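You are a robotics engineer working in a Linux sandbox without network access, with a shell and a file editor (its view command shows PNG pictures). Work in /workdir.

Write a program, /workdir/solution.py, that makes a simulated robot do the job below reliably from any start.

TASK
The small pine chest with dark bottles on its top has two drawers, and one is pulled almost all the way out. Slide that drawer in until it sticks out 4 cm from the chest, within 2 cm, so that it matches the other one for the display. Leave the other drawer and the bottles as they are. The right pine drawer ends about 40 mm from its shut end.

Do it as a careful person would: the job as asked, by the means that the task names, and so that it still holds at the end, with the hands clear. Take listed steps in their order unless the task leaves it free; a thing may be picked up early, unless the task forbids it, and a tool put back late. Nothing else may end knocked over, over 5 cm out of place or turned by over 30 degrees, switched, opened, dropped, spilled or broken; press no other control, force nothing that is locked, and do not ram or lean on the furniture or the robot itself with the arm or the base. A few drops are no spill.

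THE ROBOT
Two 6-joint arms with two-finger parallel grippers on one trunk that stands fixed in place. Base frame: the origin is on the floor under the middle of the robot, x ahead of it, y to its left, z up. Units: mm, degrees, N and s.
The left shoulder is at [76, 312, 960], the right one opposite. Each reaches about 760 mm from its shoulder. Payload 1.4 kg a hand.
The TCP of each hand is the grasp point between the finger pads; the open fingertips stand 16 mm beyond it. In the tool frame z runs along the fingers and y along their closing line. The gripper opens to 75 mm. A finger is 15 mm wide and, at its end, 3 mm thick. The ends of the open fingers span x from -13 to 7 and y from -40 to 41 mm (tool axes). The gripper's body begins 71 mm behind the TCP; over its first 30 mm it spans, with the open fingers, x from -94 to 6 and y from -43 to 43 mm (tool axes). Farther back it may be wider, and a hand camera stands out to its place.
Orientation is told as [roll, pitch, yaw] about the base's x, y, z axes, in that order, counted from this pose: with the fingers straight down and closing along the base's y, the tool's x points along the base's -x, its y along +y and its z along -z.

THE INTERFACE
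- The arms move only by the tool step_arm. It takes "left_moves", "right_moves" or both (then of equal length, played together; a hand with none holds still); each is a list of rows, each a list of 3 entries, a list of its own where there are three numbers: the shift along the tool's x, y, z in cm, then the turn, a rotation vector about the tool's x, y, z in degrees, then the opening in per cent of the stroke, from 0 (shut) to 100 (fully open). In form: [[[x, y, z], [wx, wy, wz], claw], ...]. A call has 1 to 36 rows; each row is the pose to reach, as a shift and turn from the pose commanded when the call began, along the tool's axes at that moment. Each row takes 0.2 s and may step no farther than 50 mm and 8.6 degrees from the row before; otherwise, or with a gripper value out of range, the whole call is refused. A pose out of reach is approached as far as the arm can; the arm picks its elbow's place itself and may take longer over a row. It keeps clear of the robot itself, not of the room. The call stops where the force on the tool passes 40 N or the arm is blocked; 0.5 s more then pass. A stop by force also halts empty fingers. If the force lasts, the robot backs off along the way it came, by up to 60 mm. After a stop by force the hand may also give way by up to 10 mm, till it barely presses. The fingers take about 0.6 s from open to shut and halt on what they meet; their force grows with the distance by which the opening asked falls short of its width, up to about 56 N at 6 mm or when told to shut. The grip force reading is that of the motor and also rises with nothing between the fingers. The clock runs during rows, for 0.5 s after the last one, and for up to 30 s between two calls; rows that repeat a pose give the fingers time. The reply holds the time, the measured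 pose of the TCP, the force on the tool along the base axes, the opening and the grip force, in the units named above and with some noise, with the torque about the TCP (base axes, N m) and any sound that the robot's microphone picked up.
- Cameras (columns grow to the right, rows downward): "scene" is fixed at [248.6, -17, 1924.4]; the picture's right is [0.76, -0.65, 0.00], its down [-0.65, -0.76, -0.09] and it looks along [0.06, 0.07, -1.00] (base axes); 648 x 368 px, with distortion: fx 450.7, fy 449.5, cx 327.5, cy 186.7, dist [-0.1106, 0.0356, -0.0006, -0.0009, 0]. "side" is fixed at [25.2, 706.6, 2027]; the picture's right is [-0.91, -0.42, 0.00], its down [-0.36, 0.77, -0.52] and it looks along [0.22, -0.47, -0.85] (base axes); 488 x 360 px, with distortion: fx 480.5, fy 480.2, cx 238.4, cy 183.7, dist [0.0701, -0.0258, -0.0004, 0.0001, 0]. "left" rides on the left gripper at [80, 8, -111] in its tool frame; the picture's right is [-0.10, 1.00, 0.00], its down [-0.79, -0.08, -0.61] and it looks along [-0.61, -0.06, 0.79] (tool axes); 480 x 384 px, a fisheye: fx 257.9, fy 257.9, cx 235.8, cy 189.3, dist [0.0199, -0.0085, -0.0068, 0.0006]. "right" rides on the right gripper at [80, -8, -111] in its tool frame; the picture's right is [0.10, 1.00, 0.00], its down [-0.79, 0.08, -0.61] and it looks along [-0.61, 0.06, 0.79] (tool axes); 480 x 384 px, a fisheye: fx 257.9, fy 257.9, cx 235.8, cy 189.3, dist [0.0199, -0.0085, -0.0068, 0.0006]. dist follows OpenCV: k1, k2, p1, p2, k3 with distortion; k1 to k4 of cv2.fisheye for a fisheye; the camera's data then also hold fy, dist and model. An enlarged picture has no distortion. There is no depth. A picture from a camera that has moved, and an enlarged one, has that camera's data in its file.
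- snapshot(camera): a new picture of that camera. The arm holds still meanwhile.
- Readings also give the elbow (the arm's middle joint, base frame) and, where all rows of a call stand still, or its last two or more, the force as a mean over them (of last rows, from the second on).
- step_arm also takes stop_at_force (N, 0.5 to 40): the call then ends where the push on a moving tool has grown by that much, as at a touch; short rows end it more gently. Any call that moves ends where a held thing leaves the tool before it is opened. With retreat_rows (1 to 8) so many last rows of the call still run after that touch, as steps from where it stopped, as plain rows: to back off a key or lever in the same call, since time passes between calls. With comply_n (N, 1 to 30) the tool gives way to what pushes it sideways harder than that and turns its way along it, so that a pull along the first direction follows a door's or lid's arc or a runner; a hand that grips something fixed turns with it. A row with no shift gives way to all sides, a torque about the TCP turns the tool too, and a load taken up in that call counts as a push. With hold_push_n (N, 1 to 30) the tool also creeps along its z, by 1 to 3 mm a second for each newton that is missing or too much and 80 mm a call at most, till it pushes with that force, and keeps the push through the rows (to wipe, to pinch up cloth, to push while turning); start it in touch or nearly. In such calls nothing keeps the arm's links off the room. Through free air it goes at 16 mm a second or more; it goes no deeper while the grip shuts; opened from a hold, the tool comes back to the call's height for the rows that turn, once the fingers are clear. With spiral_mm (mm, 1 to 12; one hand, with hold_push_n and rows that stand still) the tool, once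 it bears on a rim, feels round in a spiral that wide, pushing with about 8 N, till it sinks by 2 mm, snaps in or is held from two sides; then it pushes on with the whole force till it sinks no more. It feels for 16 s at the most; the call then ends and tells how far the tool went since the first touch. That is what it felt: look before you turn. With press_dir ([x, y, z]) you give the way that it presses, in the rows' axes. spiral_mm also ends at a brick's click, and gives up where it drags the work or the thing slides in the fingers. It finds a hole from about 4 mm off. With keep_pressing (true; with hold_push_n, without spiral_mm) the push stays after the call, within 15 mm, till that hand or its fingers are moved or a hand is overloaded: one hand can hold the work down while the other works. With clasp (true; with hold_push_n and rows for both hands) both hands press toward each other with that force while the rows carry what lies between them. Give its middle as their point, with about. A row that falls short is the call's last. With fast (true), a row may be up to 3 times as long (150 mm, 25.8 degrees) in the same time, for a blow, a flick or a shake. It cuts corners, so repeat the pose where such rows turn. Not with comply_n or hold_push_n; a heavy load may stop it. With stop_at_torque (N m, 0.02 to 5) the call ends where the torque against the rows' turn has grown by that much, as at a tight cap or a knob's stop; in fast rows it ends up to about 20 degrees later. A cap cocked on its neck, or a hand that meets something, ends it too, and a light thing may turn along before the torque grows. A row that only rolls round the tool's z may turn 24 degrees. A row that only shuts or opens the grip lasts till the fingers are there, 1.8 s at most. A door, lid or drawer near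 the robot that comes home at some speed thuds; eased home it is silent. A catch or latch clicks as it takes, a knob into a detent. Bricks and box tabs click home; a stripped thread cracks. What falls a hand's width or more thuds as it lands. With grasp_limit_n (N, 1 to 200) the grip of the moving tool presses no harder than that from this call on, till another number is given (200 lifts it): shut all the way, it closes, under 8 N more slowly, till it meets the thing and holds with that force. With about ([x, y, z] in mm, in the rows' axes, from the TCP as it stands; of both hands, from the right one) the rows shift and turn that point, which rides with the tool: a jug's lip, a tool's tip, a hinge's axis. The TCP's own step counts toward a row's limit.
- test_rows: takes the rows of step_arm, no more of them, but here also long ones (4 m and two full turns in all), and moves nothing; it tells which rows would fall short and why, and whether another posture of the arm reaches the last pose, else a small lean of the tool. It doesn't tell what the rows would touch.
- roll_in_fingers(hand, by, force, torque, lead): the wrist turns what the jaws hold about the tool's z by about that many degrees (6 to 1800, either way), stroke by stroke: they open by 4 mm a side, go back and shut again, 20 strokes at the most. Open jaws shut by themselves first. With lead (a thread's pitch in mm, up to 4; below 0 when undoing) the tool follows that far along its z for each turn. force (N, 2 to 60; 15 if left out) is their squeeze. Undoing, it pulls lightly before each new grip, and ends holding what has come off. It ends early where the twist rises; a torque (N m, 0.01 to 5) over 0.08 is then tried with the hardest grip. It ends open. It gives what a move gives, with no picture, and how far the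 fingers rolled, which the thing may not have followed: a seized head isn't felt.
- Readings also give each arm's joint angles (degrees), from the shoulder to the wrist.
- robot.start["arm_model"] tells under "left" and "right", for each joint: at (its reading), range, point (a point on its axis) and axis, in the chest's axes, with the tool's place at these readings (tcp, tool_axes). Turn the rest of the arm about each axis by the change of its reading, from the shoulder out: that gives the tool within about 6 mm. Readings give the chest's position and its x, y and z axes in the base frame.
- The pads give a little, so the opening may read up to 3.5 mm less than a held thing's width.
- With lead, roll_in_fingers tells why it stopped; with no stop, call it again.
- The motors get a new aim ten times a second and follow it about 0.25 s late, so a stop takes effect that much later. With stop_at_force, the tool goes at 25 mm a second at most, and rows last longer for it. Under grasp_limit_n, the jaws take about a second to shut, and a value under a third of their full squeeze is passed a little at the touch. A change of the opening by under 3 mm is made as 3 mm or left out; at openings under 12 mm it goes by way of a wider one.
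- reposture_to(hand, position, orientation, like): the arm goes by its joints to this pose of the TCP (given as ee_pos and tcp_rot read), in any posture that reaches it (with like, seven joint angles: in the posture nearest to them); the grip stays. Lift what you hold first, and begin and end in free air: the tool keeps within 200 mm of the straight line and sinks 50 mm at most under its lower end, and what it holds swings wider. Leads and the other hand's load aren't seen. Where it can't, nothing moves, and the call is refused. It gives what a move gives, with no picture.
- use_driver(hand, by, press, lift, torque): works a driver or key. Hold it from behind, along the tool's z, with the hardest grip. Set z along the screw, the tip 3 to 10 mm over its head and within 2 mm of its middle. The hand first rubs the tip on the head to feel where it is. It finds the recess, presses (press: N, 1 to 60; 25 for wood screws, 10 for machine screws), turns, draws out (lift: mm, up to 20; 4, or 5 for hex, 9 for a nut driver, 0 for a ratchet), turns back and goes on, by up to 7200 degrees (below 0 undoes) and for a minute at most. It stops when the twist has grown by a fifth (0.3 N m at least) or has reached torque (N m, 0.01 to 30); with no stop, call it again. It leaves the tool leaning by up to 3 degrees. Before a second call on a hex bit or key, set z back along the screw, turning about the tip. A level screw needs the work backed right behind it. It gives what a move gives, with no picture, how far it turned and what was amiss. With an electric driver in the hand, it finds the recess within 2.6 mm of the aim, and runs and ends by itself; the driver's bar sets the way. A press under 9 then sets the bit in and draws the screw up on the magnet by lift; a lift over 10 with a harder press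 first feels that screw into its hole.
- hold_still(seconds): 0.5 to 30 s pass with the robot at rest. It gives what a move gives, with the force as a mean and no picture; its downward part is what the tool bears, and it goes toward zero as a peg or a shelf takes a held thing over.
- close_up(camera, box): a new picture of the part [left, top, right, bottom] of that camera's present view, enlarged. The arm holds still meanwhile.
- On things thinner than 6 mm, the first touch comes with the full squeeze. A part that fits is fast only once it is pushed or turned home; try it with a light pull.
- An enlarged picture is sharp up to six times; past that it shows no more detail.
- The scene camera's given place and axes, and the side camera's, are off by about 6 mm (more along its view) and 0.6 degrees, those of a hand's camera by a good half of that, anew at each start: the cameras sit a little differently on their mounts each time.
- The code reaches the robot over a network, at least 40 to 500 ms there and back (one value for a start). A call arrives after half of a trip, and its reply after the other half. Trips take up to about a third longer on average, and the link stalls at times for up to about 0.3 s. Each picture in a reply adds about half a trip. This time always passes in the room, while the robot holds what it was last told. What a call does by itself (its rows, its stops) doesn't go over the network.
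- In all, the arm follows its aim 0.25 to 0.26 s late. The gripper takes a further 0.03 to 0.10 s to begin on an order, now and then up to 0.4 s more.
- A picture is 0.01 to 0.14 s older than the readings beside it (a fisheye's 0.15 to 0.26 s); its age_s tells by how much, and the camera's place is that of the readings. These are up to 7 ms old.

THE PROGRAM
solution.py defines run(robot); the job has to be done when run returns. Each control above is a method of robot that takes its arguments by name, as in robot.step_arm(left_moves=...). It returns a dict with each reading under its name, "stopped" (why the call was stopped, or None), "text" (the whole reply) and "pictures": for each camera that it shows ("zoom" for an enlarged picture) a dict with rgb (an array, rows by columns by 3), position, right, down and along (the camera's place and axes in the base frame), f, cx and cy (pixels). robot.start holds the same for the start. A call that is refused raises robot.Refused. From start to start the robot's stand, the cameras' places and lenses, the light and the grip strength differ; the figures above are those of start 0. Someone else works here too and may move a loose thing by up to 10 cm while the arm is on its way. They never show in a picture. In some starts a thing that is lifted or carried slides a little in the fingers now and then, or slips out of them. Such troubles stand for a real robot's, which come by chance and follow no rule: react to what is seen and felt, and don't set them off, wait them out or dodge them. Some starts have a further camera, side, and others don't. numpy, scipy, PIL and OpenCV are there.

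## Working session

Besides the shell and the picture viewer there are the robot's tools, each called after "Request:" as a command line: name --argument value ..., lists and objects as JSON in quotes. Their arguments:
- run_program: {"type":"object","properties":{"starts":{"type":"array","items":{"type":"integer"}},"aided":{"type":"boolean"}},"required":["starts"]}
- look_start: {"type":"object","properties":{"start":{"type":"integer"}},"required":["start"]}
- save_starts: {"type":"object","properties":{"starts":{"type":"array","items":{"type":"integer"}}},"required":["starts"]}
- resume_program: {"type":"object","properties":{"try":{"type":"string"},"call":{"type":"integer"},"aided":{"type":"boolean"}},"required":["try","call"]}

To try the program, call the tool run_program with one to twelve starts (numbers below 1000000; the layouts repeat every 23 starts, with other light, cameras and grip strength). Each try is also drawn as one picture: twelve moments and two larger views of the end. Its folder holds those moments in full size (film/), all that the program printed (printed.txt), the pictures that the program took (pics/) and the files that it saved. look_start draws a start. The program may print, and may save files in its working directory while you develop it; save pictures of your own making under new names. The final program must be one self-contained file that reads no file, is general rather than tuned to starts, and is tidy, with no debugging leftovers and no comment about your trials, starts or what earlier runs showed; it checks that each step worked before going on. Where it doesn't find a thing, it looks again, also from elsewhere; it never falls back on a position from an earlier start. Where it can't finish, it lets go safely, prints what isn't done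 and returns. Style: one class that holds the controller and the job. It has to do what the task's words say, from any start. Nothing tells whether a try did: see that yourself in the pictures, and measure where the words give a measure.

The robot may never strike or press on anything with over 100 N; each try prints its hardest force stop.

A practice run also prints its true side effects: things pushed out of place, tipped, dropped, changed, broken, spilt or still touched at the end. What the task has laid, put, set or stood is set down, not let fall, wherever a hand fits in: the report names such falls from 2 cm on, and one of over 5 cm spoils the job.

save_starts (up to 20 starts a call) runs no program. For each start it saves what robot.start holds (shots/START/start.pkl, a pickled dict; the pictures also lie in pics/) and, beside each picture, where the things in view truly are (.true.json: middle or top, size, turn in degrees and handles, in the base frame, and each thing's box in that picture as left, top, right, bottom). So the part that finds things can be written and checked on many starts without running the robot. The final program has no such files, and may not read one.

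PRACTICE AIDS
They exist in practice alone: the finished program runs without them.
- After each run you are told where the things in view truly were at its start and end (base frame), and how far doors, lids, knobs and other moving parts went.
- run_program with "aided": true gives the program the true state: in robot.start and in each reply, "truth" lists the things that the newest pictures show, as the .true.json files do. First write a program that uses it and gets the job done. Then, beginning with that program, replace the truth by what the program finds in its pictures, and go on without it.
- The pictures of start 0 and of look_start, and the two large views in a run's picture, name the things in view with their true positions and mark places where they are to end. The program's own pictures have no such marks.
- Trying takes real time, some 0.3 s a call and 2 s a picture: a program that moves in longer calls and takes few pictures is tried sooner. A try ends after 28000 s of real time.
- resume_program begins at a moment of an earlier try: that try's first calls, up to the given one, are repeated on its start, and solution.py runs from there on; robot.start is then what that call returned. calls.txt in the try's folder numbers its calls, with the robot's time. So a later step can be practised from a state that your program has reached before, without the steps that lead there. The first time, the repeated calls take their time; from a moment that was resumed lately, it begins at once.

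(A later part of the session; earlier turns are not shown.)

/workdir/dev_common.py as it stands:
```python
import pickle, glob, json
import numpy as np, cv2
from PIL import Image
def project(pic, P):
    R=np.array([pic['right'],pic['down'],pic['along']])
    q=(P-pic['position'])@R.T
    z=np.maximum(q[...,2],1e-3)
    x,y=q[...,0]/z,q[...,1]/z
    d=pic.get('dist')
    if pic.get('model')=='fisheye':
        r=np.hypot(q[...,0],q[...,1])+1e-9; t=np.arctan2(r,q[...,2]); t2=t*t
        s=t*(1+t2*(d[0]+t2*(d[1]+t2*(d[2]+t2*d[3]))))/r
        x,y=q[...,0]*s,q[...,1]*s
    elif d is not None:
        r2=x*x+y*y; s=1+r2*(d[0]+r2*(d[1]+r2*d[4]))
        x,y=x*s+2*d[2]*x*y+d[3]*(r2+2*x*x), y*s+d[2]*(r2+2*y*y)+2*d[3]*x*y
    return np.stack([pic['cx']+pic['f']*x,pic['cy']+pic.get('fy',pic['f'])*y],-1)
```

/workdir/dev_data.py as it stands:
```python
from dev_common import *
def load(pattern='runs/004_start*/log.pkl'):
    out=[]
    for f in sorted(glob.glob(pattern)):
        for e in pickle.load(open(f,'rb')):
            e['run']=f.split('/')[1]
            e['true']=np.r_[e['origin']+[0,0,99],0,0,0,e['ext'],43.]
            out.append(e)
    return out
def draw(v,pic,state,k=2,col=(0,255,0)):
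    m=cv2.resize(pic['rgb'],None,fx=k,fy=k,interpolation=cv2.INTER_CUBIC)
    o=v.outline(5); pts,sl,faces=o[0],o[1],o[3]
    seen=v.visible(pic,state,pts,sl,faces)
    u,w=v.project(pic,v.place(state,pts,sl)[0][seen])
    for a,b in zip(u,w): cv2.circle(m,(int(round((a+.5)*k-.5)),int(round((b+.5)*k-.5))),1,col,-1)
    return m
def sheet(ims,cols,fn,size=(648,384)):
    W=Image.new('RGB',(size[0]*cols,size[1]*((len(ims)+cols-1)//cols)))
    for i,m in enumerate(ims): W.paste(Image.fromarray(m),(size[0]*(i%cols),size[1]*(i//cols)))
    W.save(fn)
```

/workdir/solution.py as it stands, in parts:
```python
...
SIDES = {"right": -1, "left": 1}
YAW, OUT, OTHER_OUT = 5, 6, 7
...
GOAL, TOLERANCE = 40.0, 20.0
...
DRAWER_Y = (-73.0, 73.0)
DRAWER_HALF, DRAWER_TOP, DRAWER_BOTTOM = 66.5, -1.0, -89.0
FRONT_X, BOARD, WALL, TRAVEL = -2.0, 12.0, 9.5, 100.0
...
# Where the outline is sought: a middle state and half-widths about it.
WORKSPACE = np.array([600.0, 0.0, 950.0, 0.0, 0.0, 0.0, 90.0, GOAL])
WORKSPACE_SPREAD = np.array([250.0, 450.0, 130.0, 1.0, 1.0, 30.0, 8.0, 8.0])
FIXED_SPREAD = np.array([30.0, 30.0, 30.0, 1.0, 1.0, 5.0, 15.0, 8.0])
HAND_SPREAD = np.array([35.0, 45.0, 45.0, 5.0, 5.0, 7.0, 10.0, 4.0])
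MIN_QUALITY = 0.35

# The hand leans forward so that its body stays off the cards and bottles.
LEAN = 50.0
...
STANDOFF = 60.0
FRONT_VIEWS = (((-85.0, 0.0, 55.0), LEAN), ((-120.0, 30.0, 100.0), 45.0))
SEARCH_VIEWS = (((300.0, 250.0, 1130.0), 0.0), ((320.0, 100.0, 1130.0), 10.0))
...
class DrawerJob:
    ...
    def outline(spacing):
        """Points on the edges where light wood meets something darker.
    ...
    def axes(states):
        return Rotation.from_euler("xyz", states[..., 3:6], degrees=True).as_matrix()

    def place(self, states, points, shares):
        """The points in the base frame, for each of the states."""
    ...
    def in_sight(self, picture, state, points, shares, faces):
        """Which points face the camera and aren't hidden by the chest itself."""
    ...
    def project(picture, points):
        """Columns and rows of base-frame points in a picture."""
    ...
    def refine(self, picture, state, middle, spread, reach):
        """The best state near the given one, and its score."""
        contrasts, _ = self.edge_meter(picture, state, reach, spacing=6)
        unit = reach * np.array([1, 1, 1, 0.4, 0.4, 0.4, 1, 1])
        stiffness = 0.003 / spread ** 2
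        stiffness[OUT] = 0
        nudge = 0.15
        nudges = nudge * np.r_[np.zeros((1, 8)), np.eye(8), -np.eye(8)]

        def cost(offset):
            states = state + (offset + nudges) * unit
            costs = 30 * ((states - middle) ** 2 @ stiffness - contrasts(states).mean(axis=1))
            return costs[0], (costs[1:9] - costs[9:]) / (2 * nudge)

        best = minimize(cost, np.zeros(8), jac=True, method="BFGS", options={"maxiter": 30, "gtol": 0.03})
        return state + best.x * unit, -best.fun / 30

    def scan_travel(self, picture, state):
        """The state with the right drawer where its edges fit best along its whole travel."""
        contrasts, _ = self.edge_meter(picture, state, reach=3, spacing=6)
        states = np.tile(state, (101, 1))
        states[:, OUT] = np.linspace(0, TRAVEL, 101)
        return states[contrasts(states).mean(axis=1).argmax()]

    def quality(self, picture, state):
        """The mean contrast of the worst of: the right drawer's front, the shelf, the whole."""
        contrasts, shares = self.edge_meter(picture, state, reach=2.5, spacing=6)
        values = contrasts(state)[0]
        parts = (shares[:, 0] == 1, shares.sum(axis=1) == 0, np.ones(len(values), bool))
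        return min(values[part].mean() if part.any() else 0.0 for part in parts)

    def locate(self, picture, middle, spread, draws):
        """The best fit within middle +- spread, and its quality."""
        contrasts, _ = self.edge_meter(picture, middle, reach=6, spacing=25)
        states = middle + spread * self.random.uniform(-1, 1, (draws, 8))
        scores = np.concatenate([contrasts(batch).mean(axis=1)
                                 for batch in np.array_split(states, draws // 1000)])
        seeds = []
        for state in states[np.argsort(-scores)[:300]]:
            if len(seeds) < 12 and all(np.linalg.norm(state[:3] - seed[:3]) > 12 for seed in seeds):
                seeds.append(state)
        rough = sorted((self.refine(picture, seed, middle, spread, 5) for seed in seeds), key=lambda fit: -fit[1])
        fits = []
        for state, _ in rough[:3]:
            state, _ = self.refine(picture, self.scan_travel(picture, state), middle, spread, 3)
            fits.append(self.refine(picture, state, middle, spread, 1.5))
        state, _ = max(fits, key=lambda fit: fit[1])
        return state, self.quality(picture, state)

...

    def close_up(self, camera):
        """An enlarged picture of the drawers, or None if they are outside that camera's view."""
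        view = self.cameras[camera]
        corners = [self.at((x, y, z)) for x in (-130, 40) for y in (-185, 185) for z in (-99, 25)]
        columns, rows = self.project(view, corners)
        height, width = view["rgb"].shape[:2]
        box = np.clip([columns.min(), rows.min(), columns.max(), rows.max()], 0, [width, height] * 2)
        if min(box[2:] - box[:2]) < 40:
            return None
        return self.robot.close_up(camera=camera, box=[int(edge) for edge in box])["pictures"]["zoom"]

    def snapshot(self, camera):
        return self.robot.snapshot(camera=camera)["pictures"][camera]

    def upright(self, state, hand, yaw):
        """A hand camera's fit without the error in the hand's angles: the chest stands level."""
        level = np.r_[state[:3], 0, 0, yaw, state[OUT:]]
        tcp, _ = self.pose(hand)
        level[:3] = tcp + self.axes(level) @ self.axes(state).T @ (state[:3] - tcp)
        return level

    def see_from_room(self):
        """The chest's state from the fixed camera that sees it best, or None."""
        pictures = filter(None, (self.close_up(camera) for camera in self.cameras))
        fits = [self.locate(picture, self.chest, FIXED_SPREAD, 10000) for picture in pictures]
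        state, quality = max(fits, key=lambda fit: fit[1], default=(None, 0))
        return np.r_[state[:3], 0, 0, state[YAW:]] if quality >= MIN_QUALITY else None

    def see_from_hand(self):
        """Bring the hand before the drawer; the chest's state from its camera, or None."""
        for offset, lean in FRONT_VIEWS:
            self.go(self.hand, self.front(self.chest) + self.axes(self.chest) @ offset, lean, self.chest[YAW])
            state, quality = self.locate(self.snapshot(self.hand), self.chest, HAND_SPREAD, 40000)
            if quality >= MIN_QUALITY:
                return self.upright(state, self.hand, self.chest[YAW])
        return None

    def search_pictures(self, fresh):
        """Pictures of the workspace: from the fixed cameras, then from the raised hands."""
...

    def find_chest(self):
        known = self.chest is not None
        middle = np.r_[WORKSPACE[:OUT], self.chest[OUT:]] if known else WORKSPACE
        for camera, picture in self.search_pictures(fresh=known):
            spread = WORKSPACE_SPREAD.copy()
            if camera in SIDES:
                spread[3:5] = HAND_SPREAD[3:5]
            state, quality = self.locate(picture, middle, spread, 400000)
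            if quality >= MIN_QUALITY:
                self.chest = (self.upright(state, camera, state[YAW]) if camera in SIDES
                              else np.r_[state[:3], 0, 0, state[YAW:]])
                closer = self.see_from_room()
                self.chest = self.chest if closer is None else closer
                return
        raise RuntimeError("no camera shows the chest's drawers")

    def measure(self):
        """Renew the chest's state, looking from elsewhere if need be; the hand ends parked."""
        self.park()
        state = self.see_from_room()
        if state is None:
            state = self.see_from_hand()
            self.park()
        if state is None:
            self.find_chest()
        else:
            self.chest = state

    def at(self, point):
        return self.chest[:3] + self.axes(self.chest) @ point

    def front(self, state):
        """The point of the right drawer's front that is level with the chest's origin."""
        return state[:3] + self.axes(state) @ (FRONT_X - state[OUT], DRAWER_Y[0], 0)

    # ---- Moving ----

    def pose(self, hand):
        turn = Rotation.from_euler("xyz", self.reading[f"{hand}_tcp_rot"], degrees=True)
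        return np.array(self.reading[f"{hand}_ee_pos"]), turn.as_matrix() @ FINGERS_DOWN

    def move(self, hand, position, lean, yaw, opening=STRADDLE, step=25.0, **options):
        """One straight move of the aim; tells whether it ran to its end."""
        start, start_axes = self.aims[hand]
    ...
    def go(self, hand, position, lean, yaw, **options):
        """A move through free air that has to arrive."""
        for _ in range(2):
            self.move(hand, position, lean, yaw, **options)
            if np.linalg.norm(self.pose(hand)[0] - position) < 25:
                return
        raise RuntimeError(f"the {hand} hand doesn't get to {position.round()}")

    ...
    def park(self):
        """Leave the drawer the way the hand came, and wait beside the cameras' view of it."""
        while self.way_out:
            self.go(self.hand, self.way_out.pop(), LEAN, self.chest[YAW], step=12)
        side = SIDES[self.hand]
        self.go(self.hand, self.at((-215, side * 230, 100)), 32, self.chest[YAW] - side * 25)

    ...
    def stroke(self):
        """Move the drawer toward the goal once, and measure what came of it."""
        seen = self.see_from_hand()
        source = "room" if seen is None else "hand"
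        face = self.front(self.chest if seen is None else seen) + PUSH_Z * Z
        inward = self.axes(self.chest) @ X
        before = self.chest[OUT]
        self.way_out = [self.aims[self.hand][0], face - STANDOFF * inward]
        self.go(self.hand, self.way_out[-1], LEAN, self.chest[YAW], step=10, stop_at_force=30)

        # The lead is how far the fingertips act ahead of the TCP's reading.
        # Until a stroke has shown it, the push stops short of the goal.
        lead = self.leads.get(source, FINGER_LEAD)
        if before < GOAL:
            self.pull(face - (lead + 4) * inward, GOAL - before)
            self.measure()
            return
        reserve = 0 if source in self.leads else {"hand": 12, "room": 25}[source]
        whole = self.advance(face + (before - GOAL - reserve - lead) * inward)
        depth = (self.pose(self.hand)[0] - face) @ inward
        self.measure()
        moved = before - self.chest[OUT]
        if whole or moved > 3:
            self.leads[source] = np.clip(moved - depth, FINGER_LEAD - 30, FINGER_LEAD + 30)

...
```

```bash
cd /workdir; cat > dev_t4.py <<'EOF'
from dev_data import *
import solution as S, time, sys
np.set_printoptions(precision=1,suppress=True,linewidth=200)
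v=S.DrawerJob.__new__(S.DrawerJob); v.random=np.random.default_rng(0)
def draw(pic,state,k=2):
    m=cv2.resize(pic['rgb'],None,fx=k,fy=k,interpolation=cv2.INTER_CUBIC)
    pts,sl,_,faces=v.outline(5)
    seen=v.in_sight(pic,state,pts,sl,faces)
    u,w=v.project(pic,v.place(state,pts,sl)[0][seen])
    for a,b in zip(u,w): cv2.circle(m,(int(round((a+.5)*k-.5)),int(round((b+.5)*k-.5))),1,(0,255,0),-1)
    return m
if __name__=='__main__':
    ims=[]
    for e in load():
        if e['tag']=='hf0' and e['run'][-1] in '02':
            st,q=v.locate(e['pic'],e['true'],S.HAND_SPREAD,40000); print(st-e['true'],q)
            ims.append(draw(e['pic'],st,3)[60:620,450:1400])
    for d in (10,1):
        s=pickle.load(open(f'shots/{d}/start.pkl','rb'))
        o=np.array([595,60,979.])
        p=dict(s['pictures']['side']); m=p['rgb'].copy()
        u,w=v.project(p,o+np.array([[x,y,z] for x in(-105,0) for y in(-150,150) for z in(-99,10)]))
        cv2.fillConvexPoly(m,cv2.convexHull(np.int32(np.c_[u,w])),(200,200,200)); p['rgb']=m
        st,q=max((v.locate(p,S.WORKSPACE,S.WORKSPACE_SPREAD,400000) for _ in range(4)),key=lambda f:f[1]); print(st,q)
        ims.append(draw(p,st)[:560])
    sheet(ims,2,'v/a.png',(960,560))
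EOF
python3 dev_t4.py
```

```text
[-0.1 12.8 12.7  4.7 -1.8 -2.5 -8.3 -2.2] 0.7104221
[-8.1 -0.3  4.3  0.5 -3.1 -3.  -8.8 -3.2] 0.737076
[ 821.5  229.4 1075.8   -0.1    0.   -31.3   83.4   45.2] 0.32829472
[417.6 384.8 963.2  -1.6  -0.2  -7.8  -0.5  21.4] 0.59677744
```

View /workdir/v/a.png

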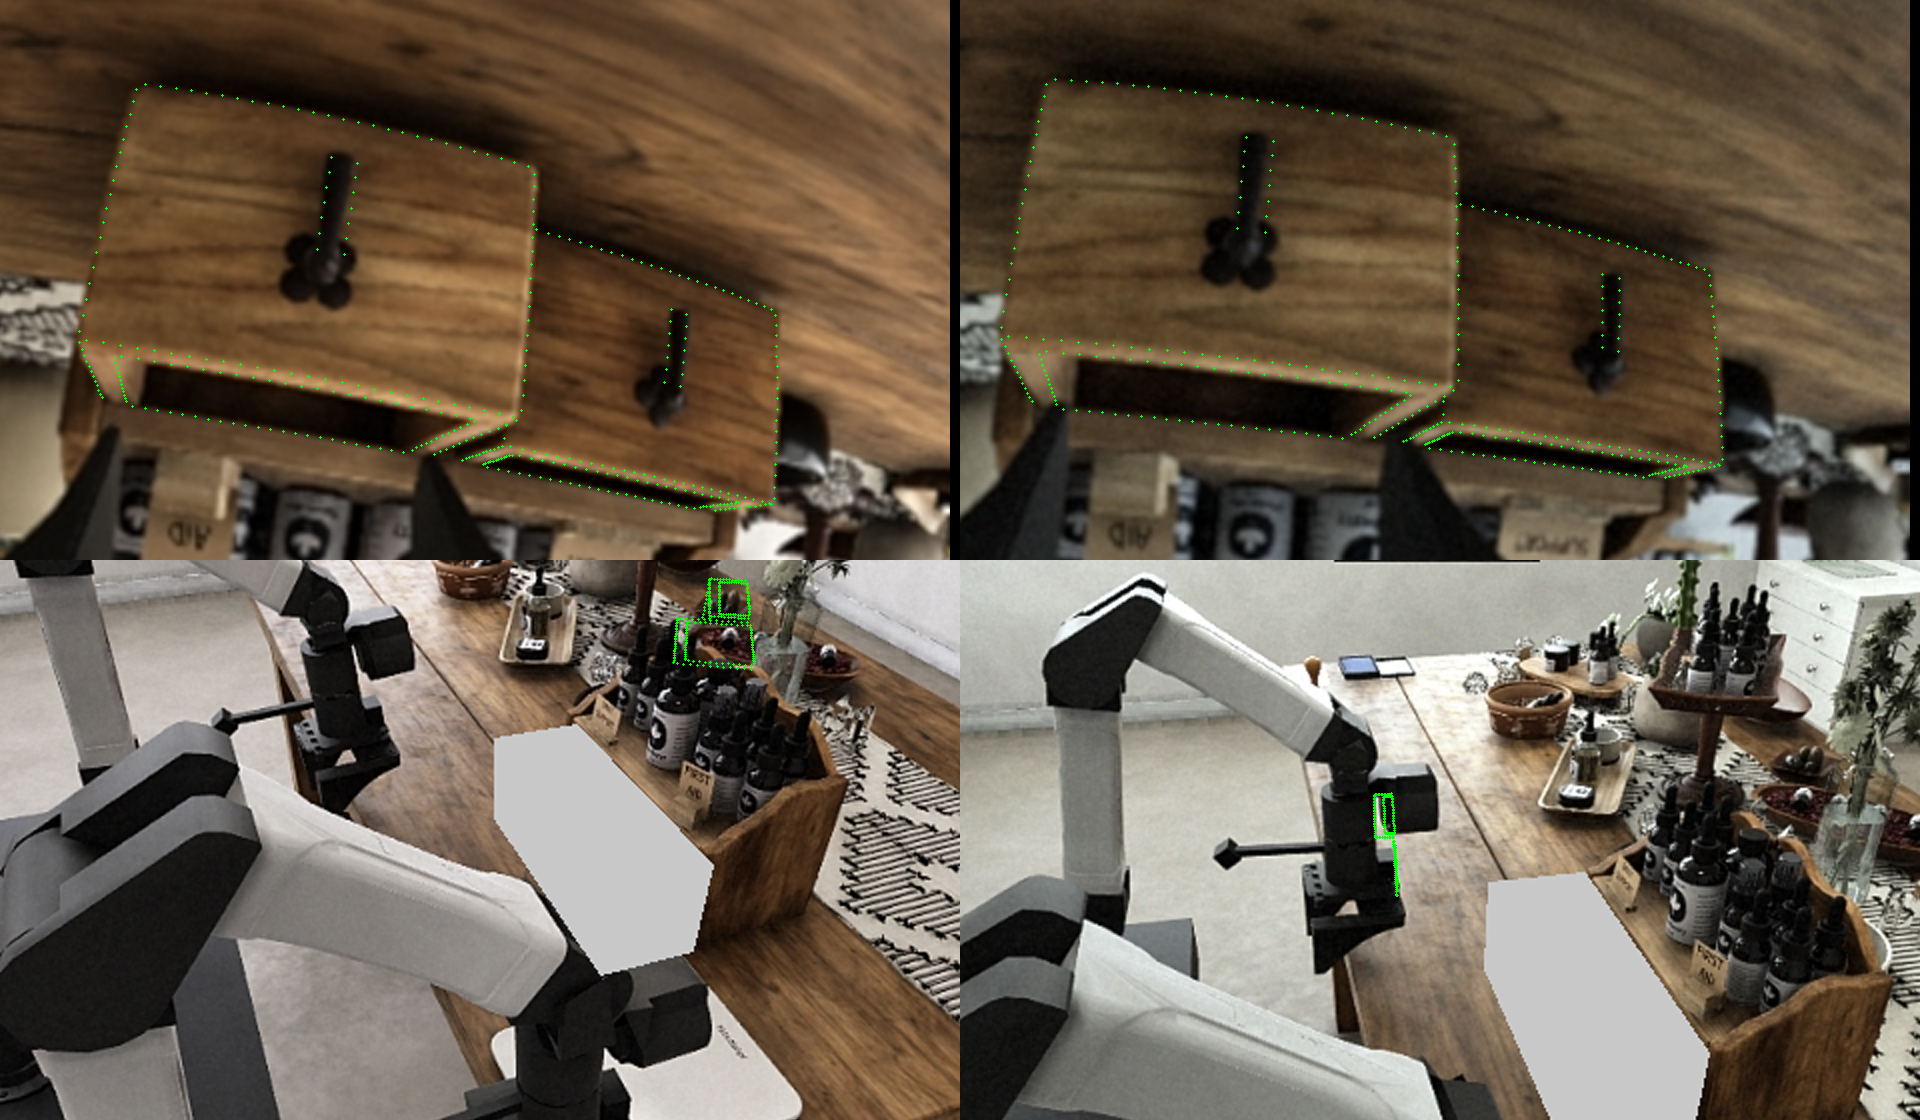

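```bash
cd /workdir; python3 - <<'EOF'
s=open('solution.py').read()
def rep(a,b):
    global s
    assert s.count(a)==1,(s.count(a),a)
    s=s.replace(a,b)
rep('''FIXED_SPREAD = np.array([30.0, 30.0, 30.0, 1.0, 1.0, 5.0, 15.0, 8.0])
HAND_SPREAD = np.array([35.0, 45.0, 45.0, 5.0, 5.0, 7.0, 10.0, 4.0])
MIN_QUALITY = 0.35
''','''FIXED_SPREAD = np.array([30.0, 30.0, 30.0, 1.0, 1.0, 5.0, 45.0, 8.0])
HAND_SPREAD = np.array([35.0, 45.0, 45.0, 5.0, 5.0, 7.0, 45.0, 2.0])
LIKELY, SURE = 0.3, 0.5
''')
rep('WORKSPACE_SPREAD = np.array([250.0, 450.0, 130.0, 1.0, 1.0, 30.0, 8.0, 8.0])','WORKSPACE_SPREAD = np.array([250.0, 450.0, 130.0, 1.0, 1.0, 30.0, 20.0, 8.0])')
rep('FRONT_VIEWS = (((-85.0, 0.0, 55.0), LEAN), ((-120.0, 30.0, 100.0), 45.0))','FRONT_VIEWS = (((-75.0, 10.0, 100.0), 37.0), ((-85.0, 0.0, 55.0), LEAN))')
rep("        stiffness[OUT] = 0\n","")
rep('''    def scan_travel(self, picture, state):
        """The state with the right drawer where its edges fit best along its whole travel."""
''','''    def scan_travel(self, picture, state, middle, spread):
        """The state with the right drawer at the place along its runners that fits best."""
''')
rep('''np.linspace(0, TRAVEL, 101)''','''np.clip(middle[OUT] + spread[OUT] * np.linspace(-1, 1, 101), BOARD, TRAVEL)''')
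rep("self.scan_travel(picture, state)","self.scan_travel(picture, state, middle, spread)")
rep('''        """The mean contrast of the worst of: the right drawer's front, the shelf, the whole."""
''','''        """The mean contrast of the worst of: the right drawer's front, the shelf, the whole.

        It is zero unless the top of that front has the warm colour of wood.
        """
        rim = [(FRONT_X + BOARD / 2, DRAWER_Y[0] + y, DRAWER_TOP) for y in range(-55, 56, 5)]
        columns, rows = self.project(picture, self.place(state, rim, [(1, 0)] * len(rim)))
        red, _, blue = np.median(cv2.remap(picture["rgb"], columns, rows, cv2.INTER_LINEAR)[0], axis=0)
        if red <= 1.15 * blue:
            return 0.0
''')
rep('''        states = middle + spread * self.random.uniform(-1, 1, (draws, 8))
''','''        states = middle + spread * self.random.uniform(-1, 1, (draws, 8))
        states[:, OUT] = np.clip(self.random.normal(middle[OUT], spread[OUT] / 3, draws), BOARD, TRAVEL)
''')
rep('''    def see_from_room(self):
        """The chest's state from the fixed camera that sees it best, or None."""
        pictures = filter(None, (self.close_up(camera) for camera in self.cameras))
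        fits = [self.locate(picture, self.chest, FIXED_SPREAD, 10000) for picture in pictures]
        state, quality = max(fits, key=lambda fit: fit[1], default=(None, 0))
        return np.r_[state[:3], 0, 0, state[YAW:]] if quality >= MIN_QUALITY else None

    def see_from_hand(self):
        """Bring the hand before the drawer; the chest's state from its camera, or None."""
        for offset, lean in FRONT_VIEWS:
            self.go(self.hand, self.front(self.chest) + self.axes(self.chest) @ offset, lean, self.chest[YAW])
            state, quality = self.locate(self.snapshot(self.hand), self.chest, HAND_SPREAD, 40000)
            if quality >= MIN_QUALITY:
                return self.upright(state, self.hand, self.chest[YAW])
        return None
''','''    def see_from_room(self, expected):
        """The chest's state from the fixed camera that sees it best, or None."""
        pictures = filter(None, (self.close_up(camera, expected) for camera in self.cameras))
        fits = [self.locate(picture, expected, FIXED_SPREAD, 20000) for picture in pictures]
        state, quality = max(fits, key=lambda fit: fit[1], default=(None, 0))
        return np.r_[state[:3], 0, 0, state[YAW:]] if quality >= SURE else None

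    def see_from_hand(self, expected, measured):
        """Bring the hand before the drawer; the chest's state from its camera, or None.

        Where the drawer has just been measured, only the chest's place is sought.
        """
        spread = HAND_SPREAD.copy()
        if measured:
            spread[OUT] = spread[OTHER_OUT]
        for offset, lean in FRONT_VIEWS:
            self.go(self.hand, self.front(self.chest) + self.axes(self.chest) @ offset, lean, self.chest[YAW])
            state, quality = self.locate(self.snapshot(self.hand), expected, spread, 60000)
            if quality >= SURE:
                return self.upright(state, self.hand, self.chest[YAW])
        return None
''')
rep('''    def close_up(self, camera):''','''    def close_up(self, camera, state):''')
rep('''        corners = [self.at((x, y, z)) for x in (-130, 40) for y in (-185, 185) for z in (-99, 25)]''','''        corners = [self.at(state, (x, y, z)) for x in (-130, 40) for y in (-185, 185) for z in (-99, 25)]''')
a=s.index("    def find_chest(self):"); b=s.index("    # ---- Moving ----")
s=s[:a]+'''    def find_chest(self, outs, fresh):
        """Search the whole workspace for the chest, its drawers out by about so much."""
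        middle = np.r_[WORKSPACE, outs]
        for camera, picture in self.search_pictures(fresh):
            spread = WORKSPACE_SPREAD.copy()
            if camera in SIDES:
                spread[3:5] = HAND_SPREAD[3:5]
            state, quality = self.locate(picture, middle, spread, 400000)
            if quality < LIKELY:
                continue
            if camera in SIDES:
                state = self.upright(state, camera, state[YAW])
            confirmed = self.see_from_room(np.r_[state[:3], 0, 0, state[YAW:]])
            if confirmed is not None:
                return confirmed
            if camera in SIDES and quality >= SURE:
                return state
        raise RuntimeError("no camera shows the chest's drawers")

    def measure(self, out):
        """Renew the chest's state, the drawer being out by about so much; the hand ends parked."""
        expected = np.r_[self.chest[:OUT], out, self.chest[OTHER_OUT]]
        self.park()
        state = self.see_from_room(expected)
        if state is None:
            state = self.see_from_hand(expected, measured=False)
            self.park()
        self.chest = self.find_chest(expected[OUT:], fresh=True) if state is None else state

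    def at(self, state, point):
        return state[:3] + self.axes(state) @ point

    def front(self, state):
        """The middle of the top of the right drawer's front."""
        return self.at(state, (FRONT_X - state[OUT], DRAWER_Y[0], 0))

'''+s[b:]
rep('WORKSPACE = np.array([600.0, 0.0, 950.0, 0.0, 0.0, 0.0, 90.0, GOAL])','WORKSPACE = np.array([600.0, 0.0, 950.0, 0.0, 0.0, 0.0])')
rep("self.at((-215, side * 230, 100))","self.at(self.chest, (-215, side * 230, 100))")
rep("seen = self.see_from_hand()","seen = self.see_from_hand(self.chest, measured=True)")
rep('''GOAL - before)
            self.measure()''','''GOAL - before)
            self.measure(GOAL)''')
rep('''        self.measure()
        moved =''','''        self.measure(min(before, before - depth - lead))
        moved =''')
rep('''            self.find_chest()
''','''            self.chest = self.find_chest((0.9 * TRAVEL, GOAL), fresh=False)
''')
rep('''            self.measure()
            for _''','''            self.park()
            for _''')
open('solution.py','w').write(s)
EOF
cp solution.py clean.py
cat > debug_tail.py <<'EOF'


import pickle
np.set_printoptions(precision=1, suppress=True, linewidth=200)


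class Dbg(DrawerJob):
    log = []

    def locate(self, picture, middle, spread, draws):
        state, q = super().locate(picture, middle, spread, draws)
        kind = 'hand' if picture.get('model') == 'fisheye' else ('raw' if 'dist' in picture else 'zoom')
        print('  fit', kind, np.round(picture['position']), state, round(float(q), 2), 'true', self.robot.ext)
        h = self.hand or 'right'
        self.log.append(dict(pic=picture, kind=kind, state=state, q=q, ext=self.robot.ext, origin=self.robot.origin, middle=middle, spread=spread,
                             tcp=self.reading[h + '_ee_pos'], rot=self.reading[h + '_tcp_rot']))
        pickle.dump(self.log, open('log.pkl', 'wb'))
        return state, q

    def move(self, hand, position, lean, yaw, *a, **k):
        w = super().move(hand, position, lean, yaw, *a, **k)
        r = self.reading
        print('  move', hand, position, round(lean), round(yaw), '->', r[hand + '_ee_pos'], r[hand + '_ft_force'], 'j4', r[hand + '_joint angles'][4], r[hand + '_grip_width'], '' if w else ('STOP', r['stopped'], r['text'][-300:]))
        return w

    def stroke(self):
        super().stroke()
        print('  leads', self.leads)


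class Spy:
    def __init__(self, robot):
        self.r = robot
        self.start = robot.start
        self.Refused = robot.Refused
        self.ext = None
        self.origin = None
        self.see(robot.start)

    def see(self, r):
        for t in r.get('truth') or []:
            if t['name'] == 'right pine drawer':
                self.ext = t['now']
                self.origin = np.array(t['centre']) + [t['now'] - 59, 73, 52]
        return r

    def __getattr__(self, name):
        return lambda **k: self.see(getattr(self.r, name)(**k))


def run(robot):
    Dbg(Spy(robot)).run()
EOF
cat clean.py debug_tail.py > solution.py
```

```text
(no output)
```

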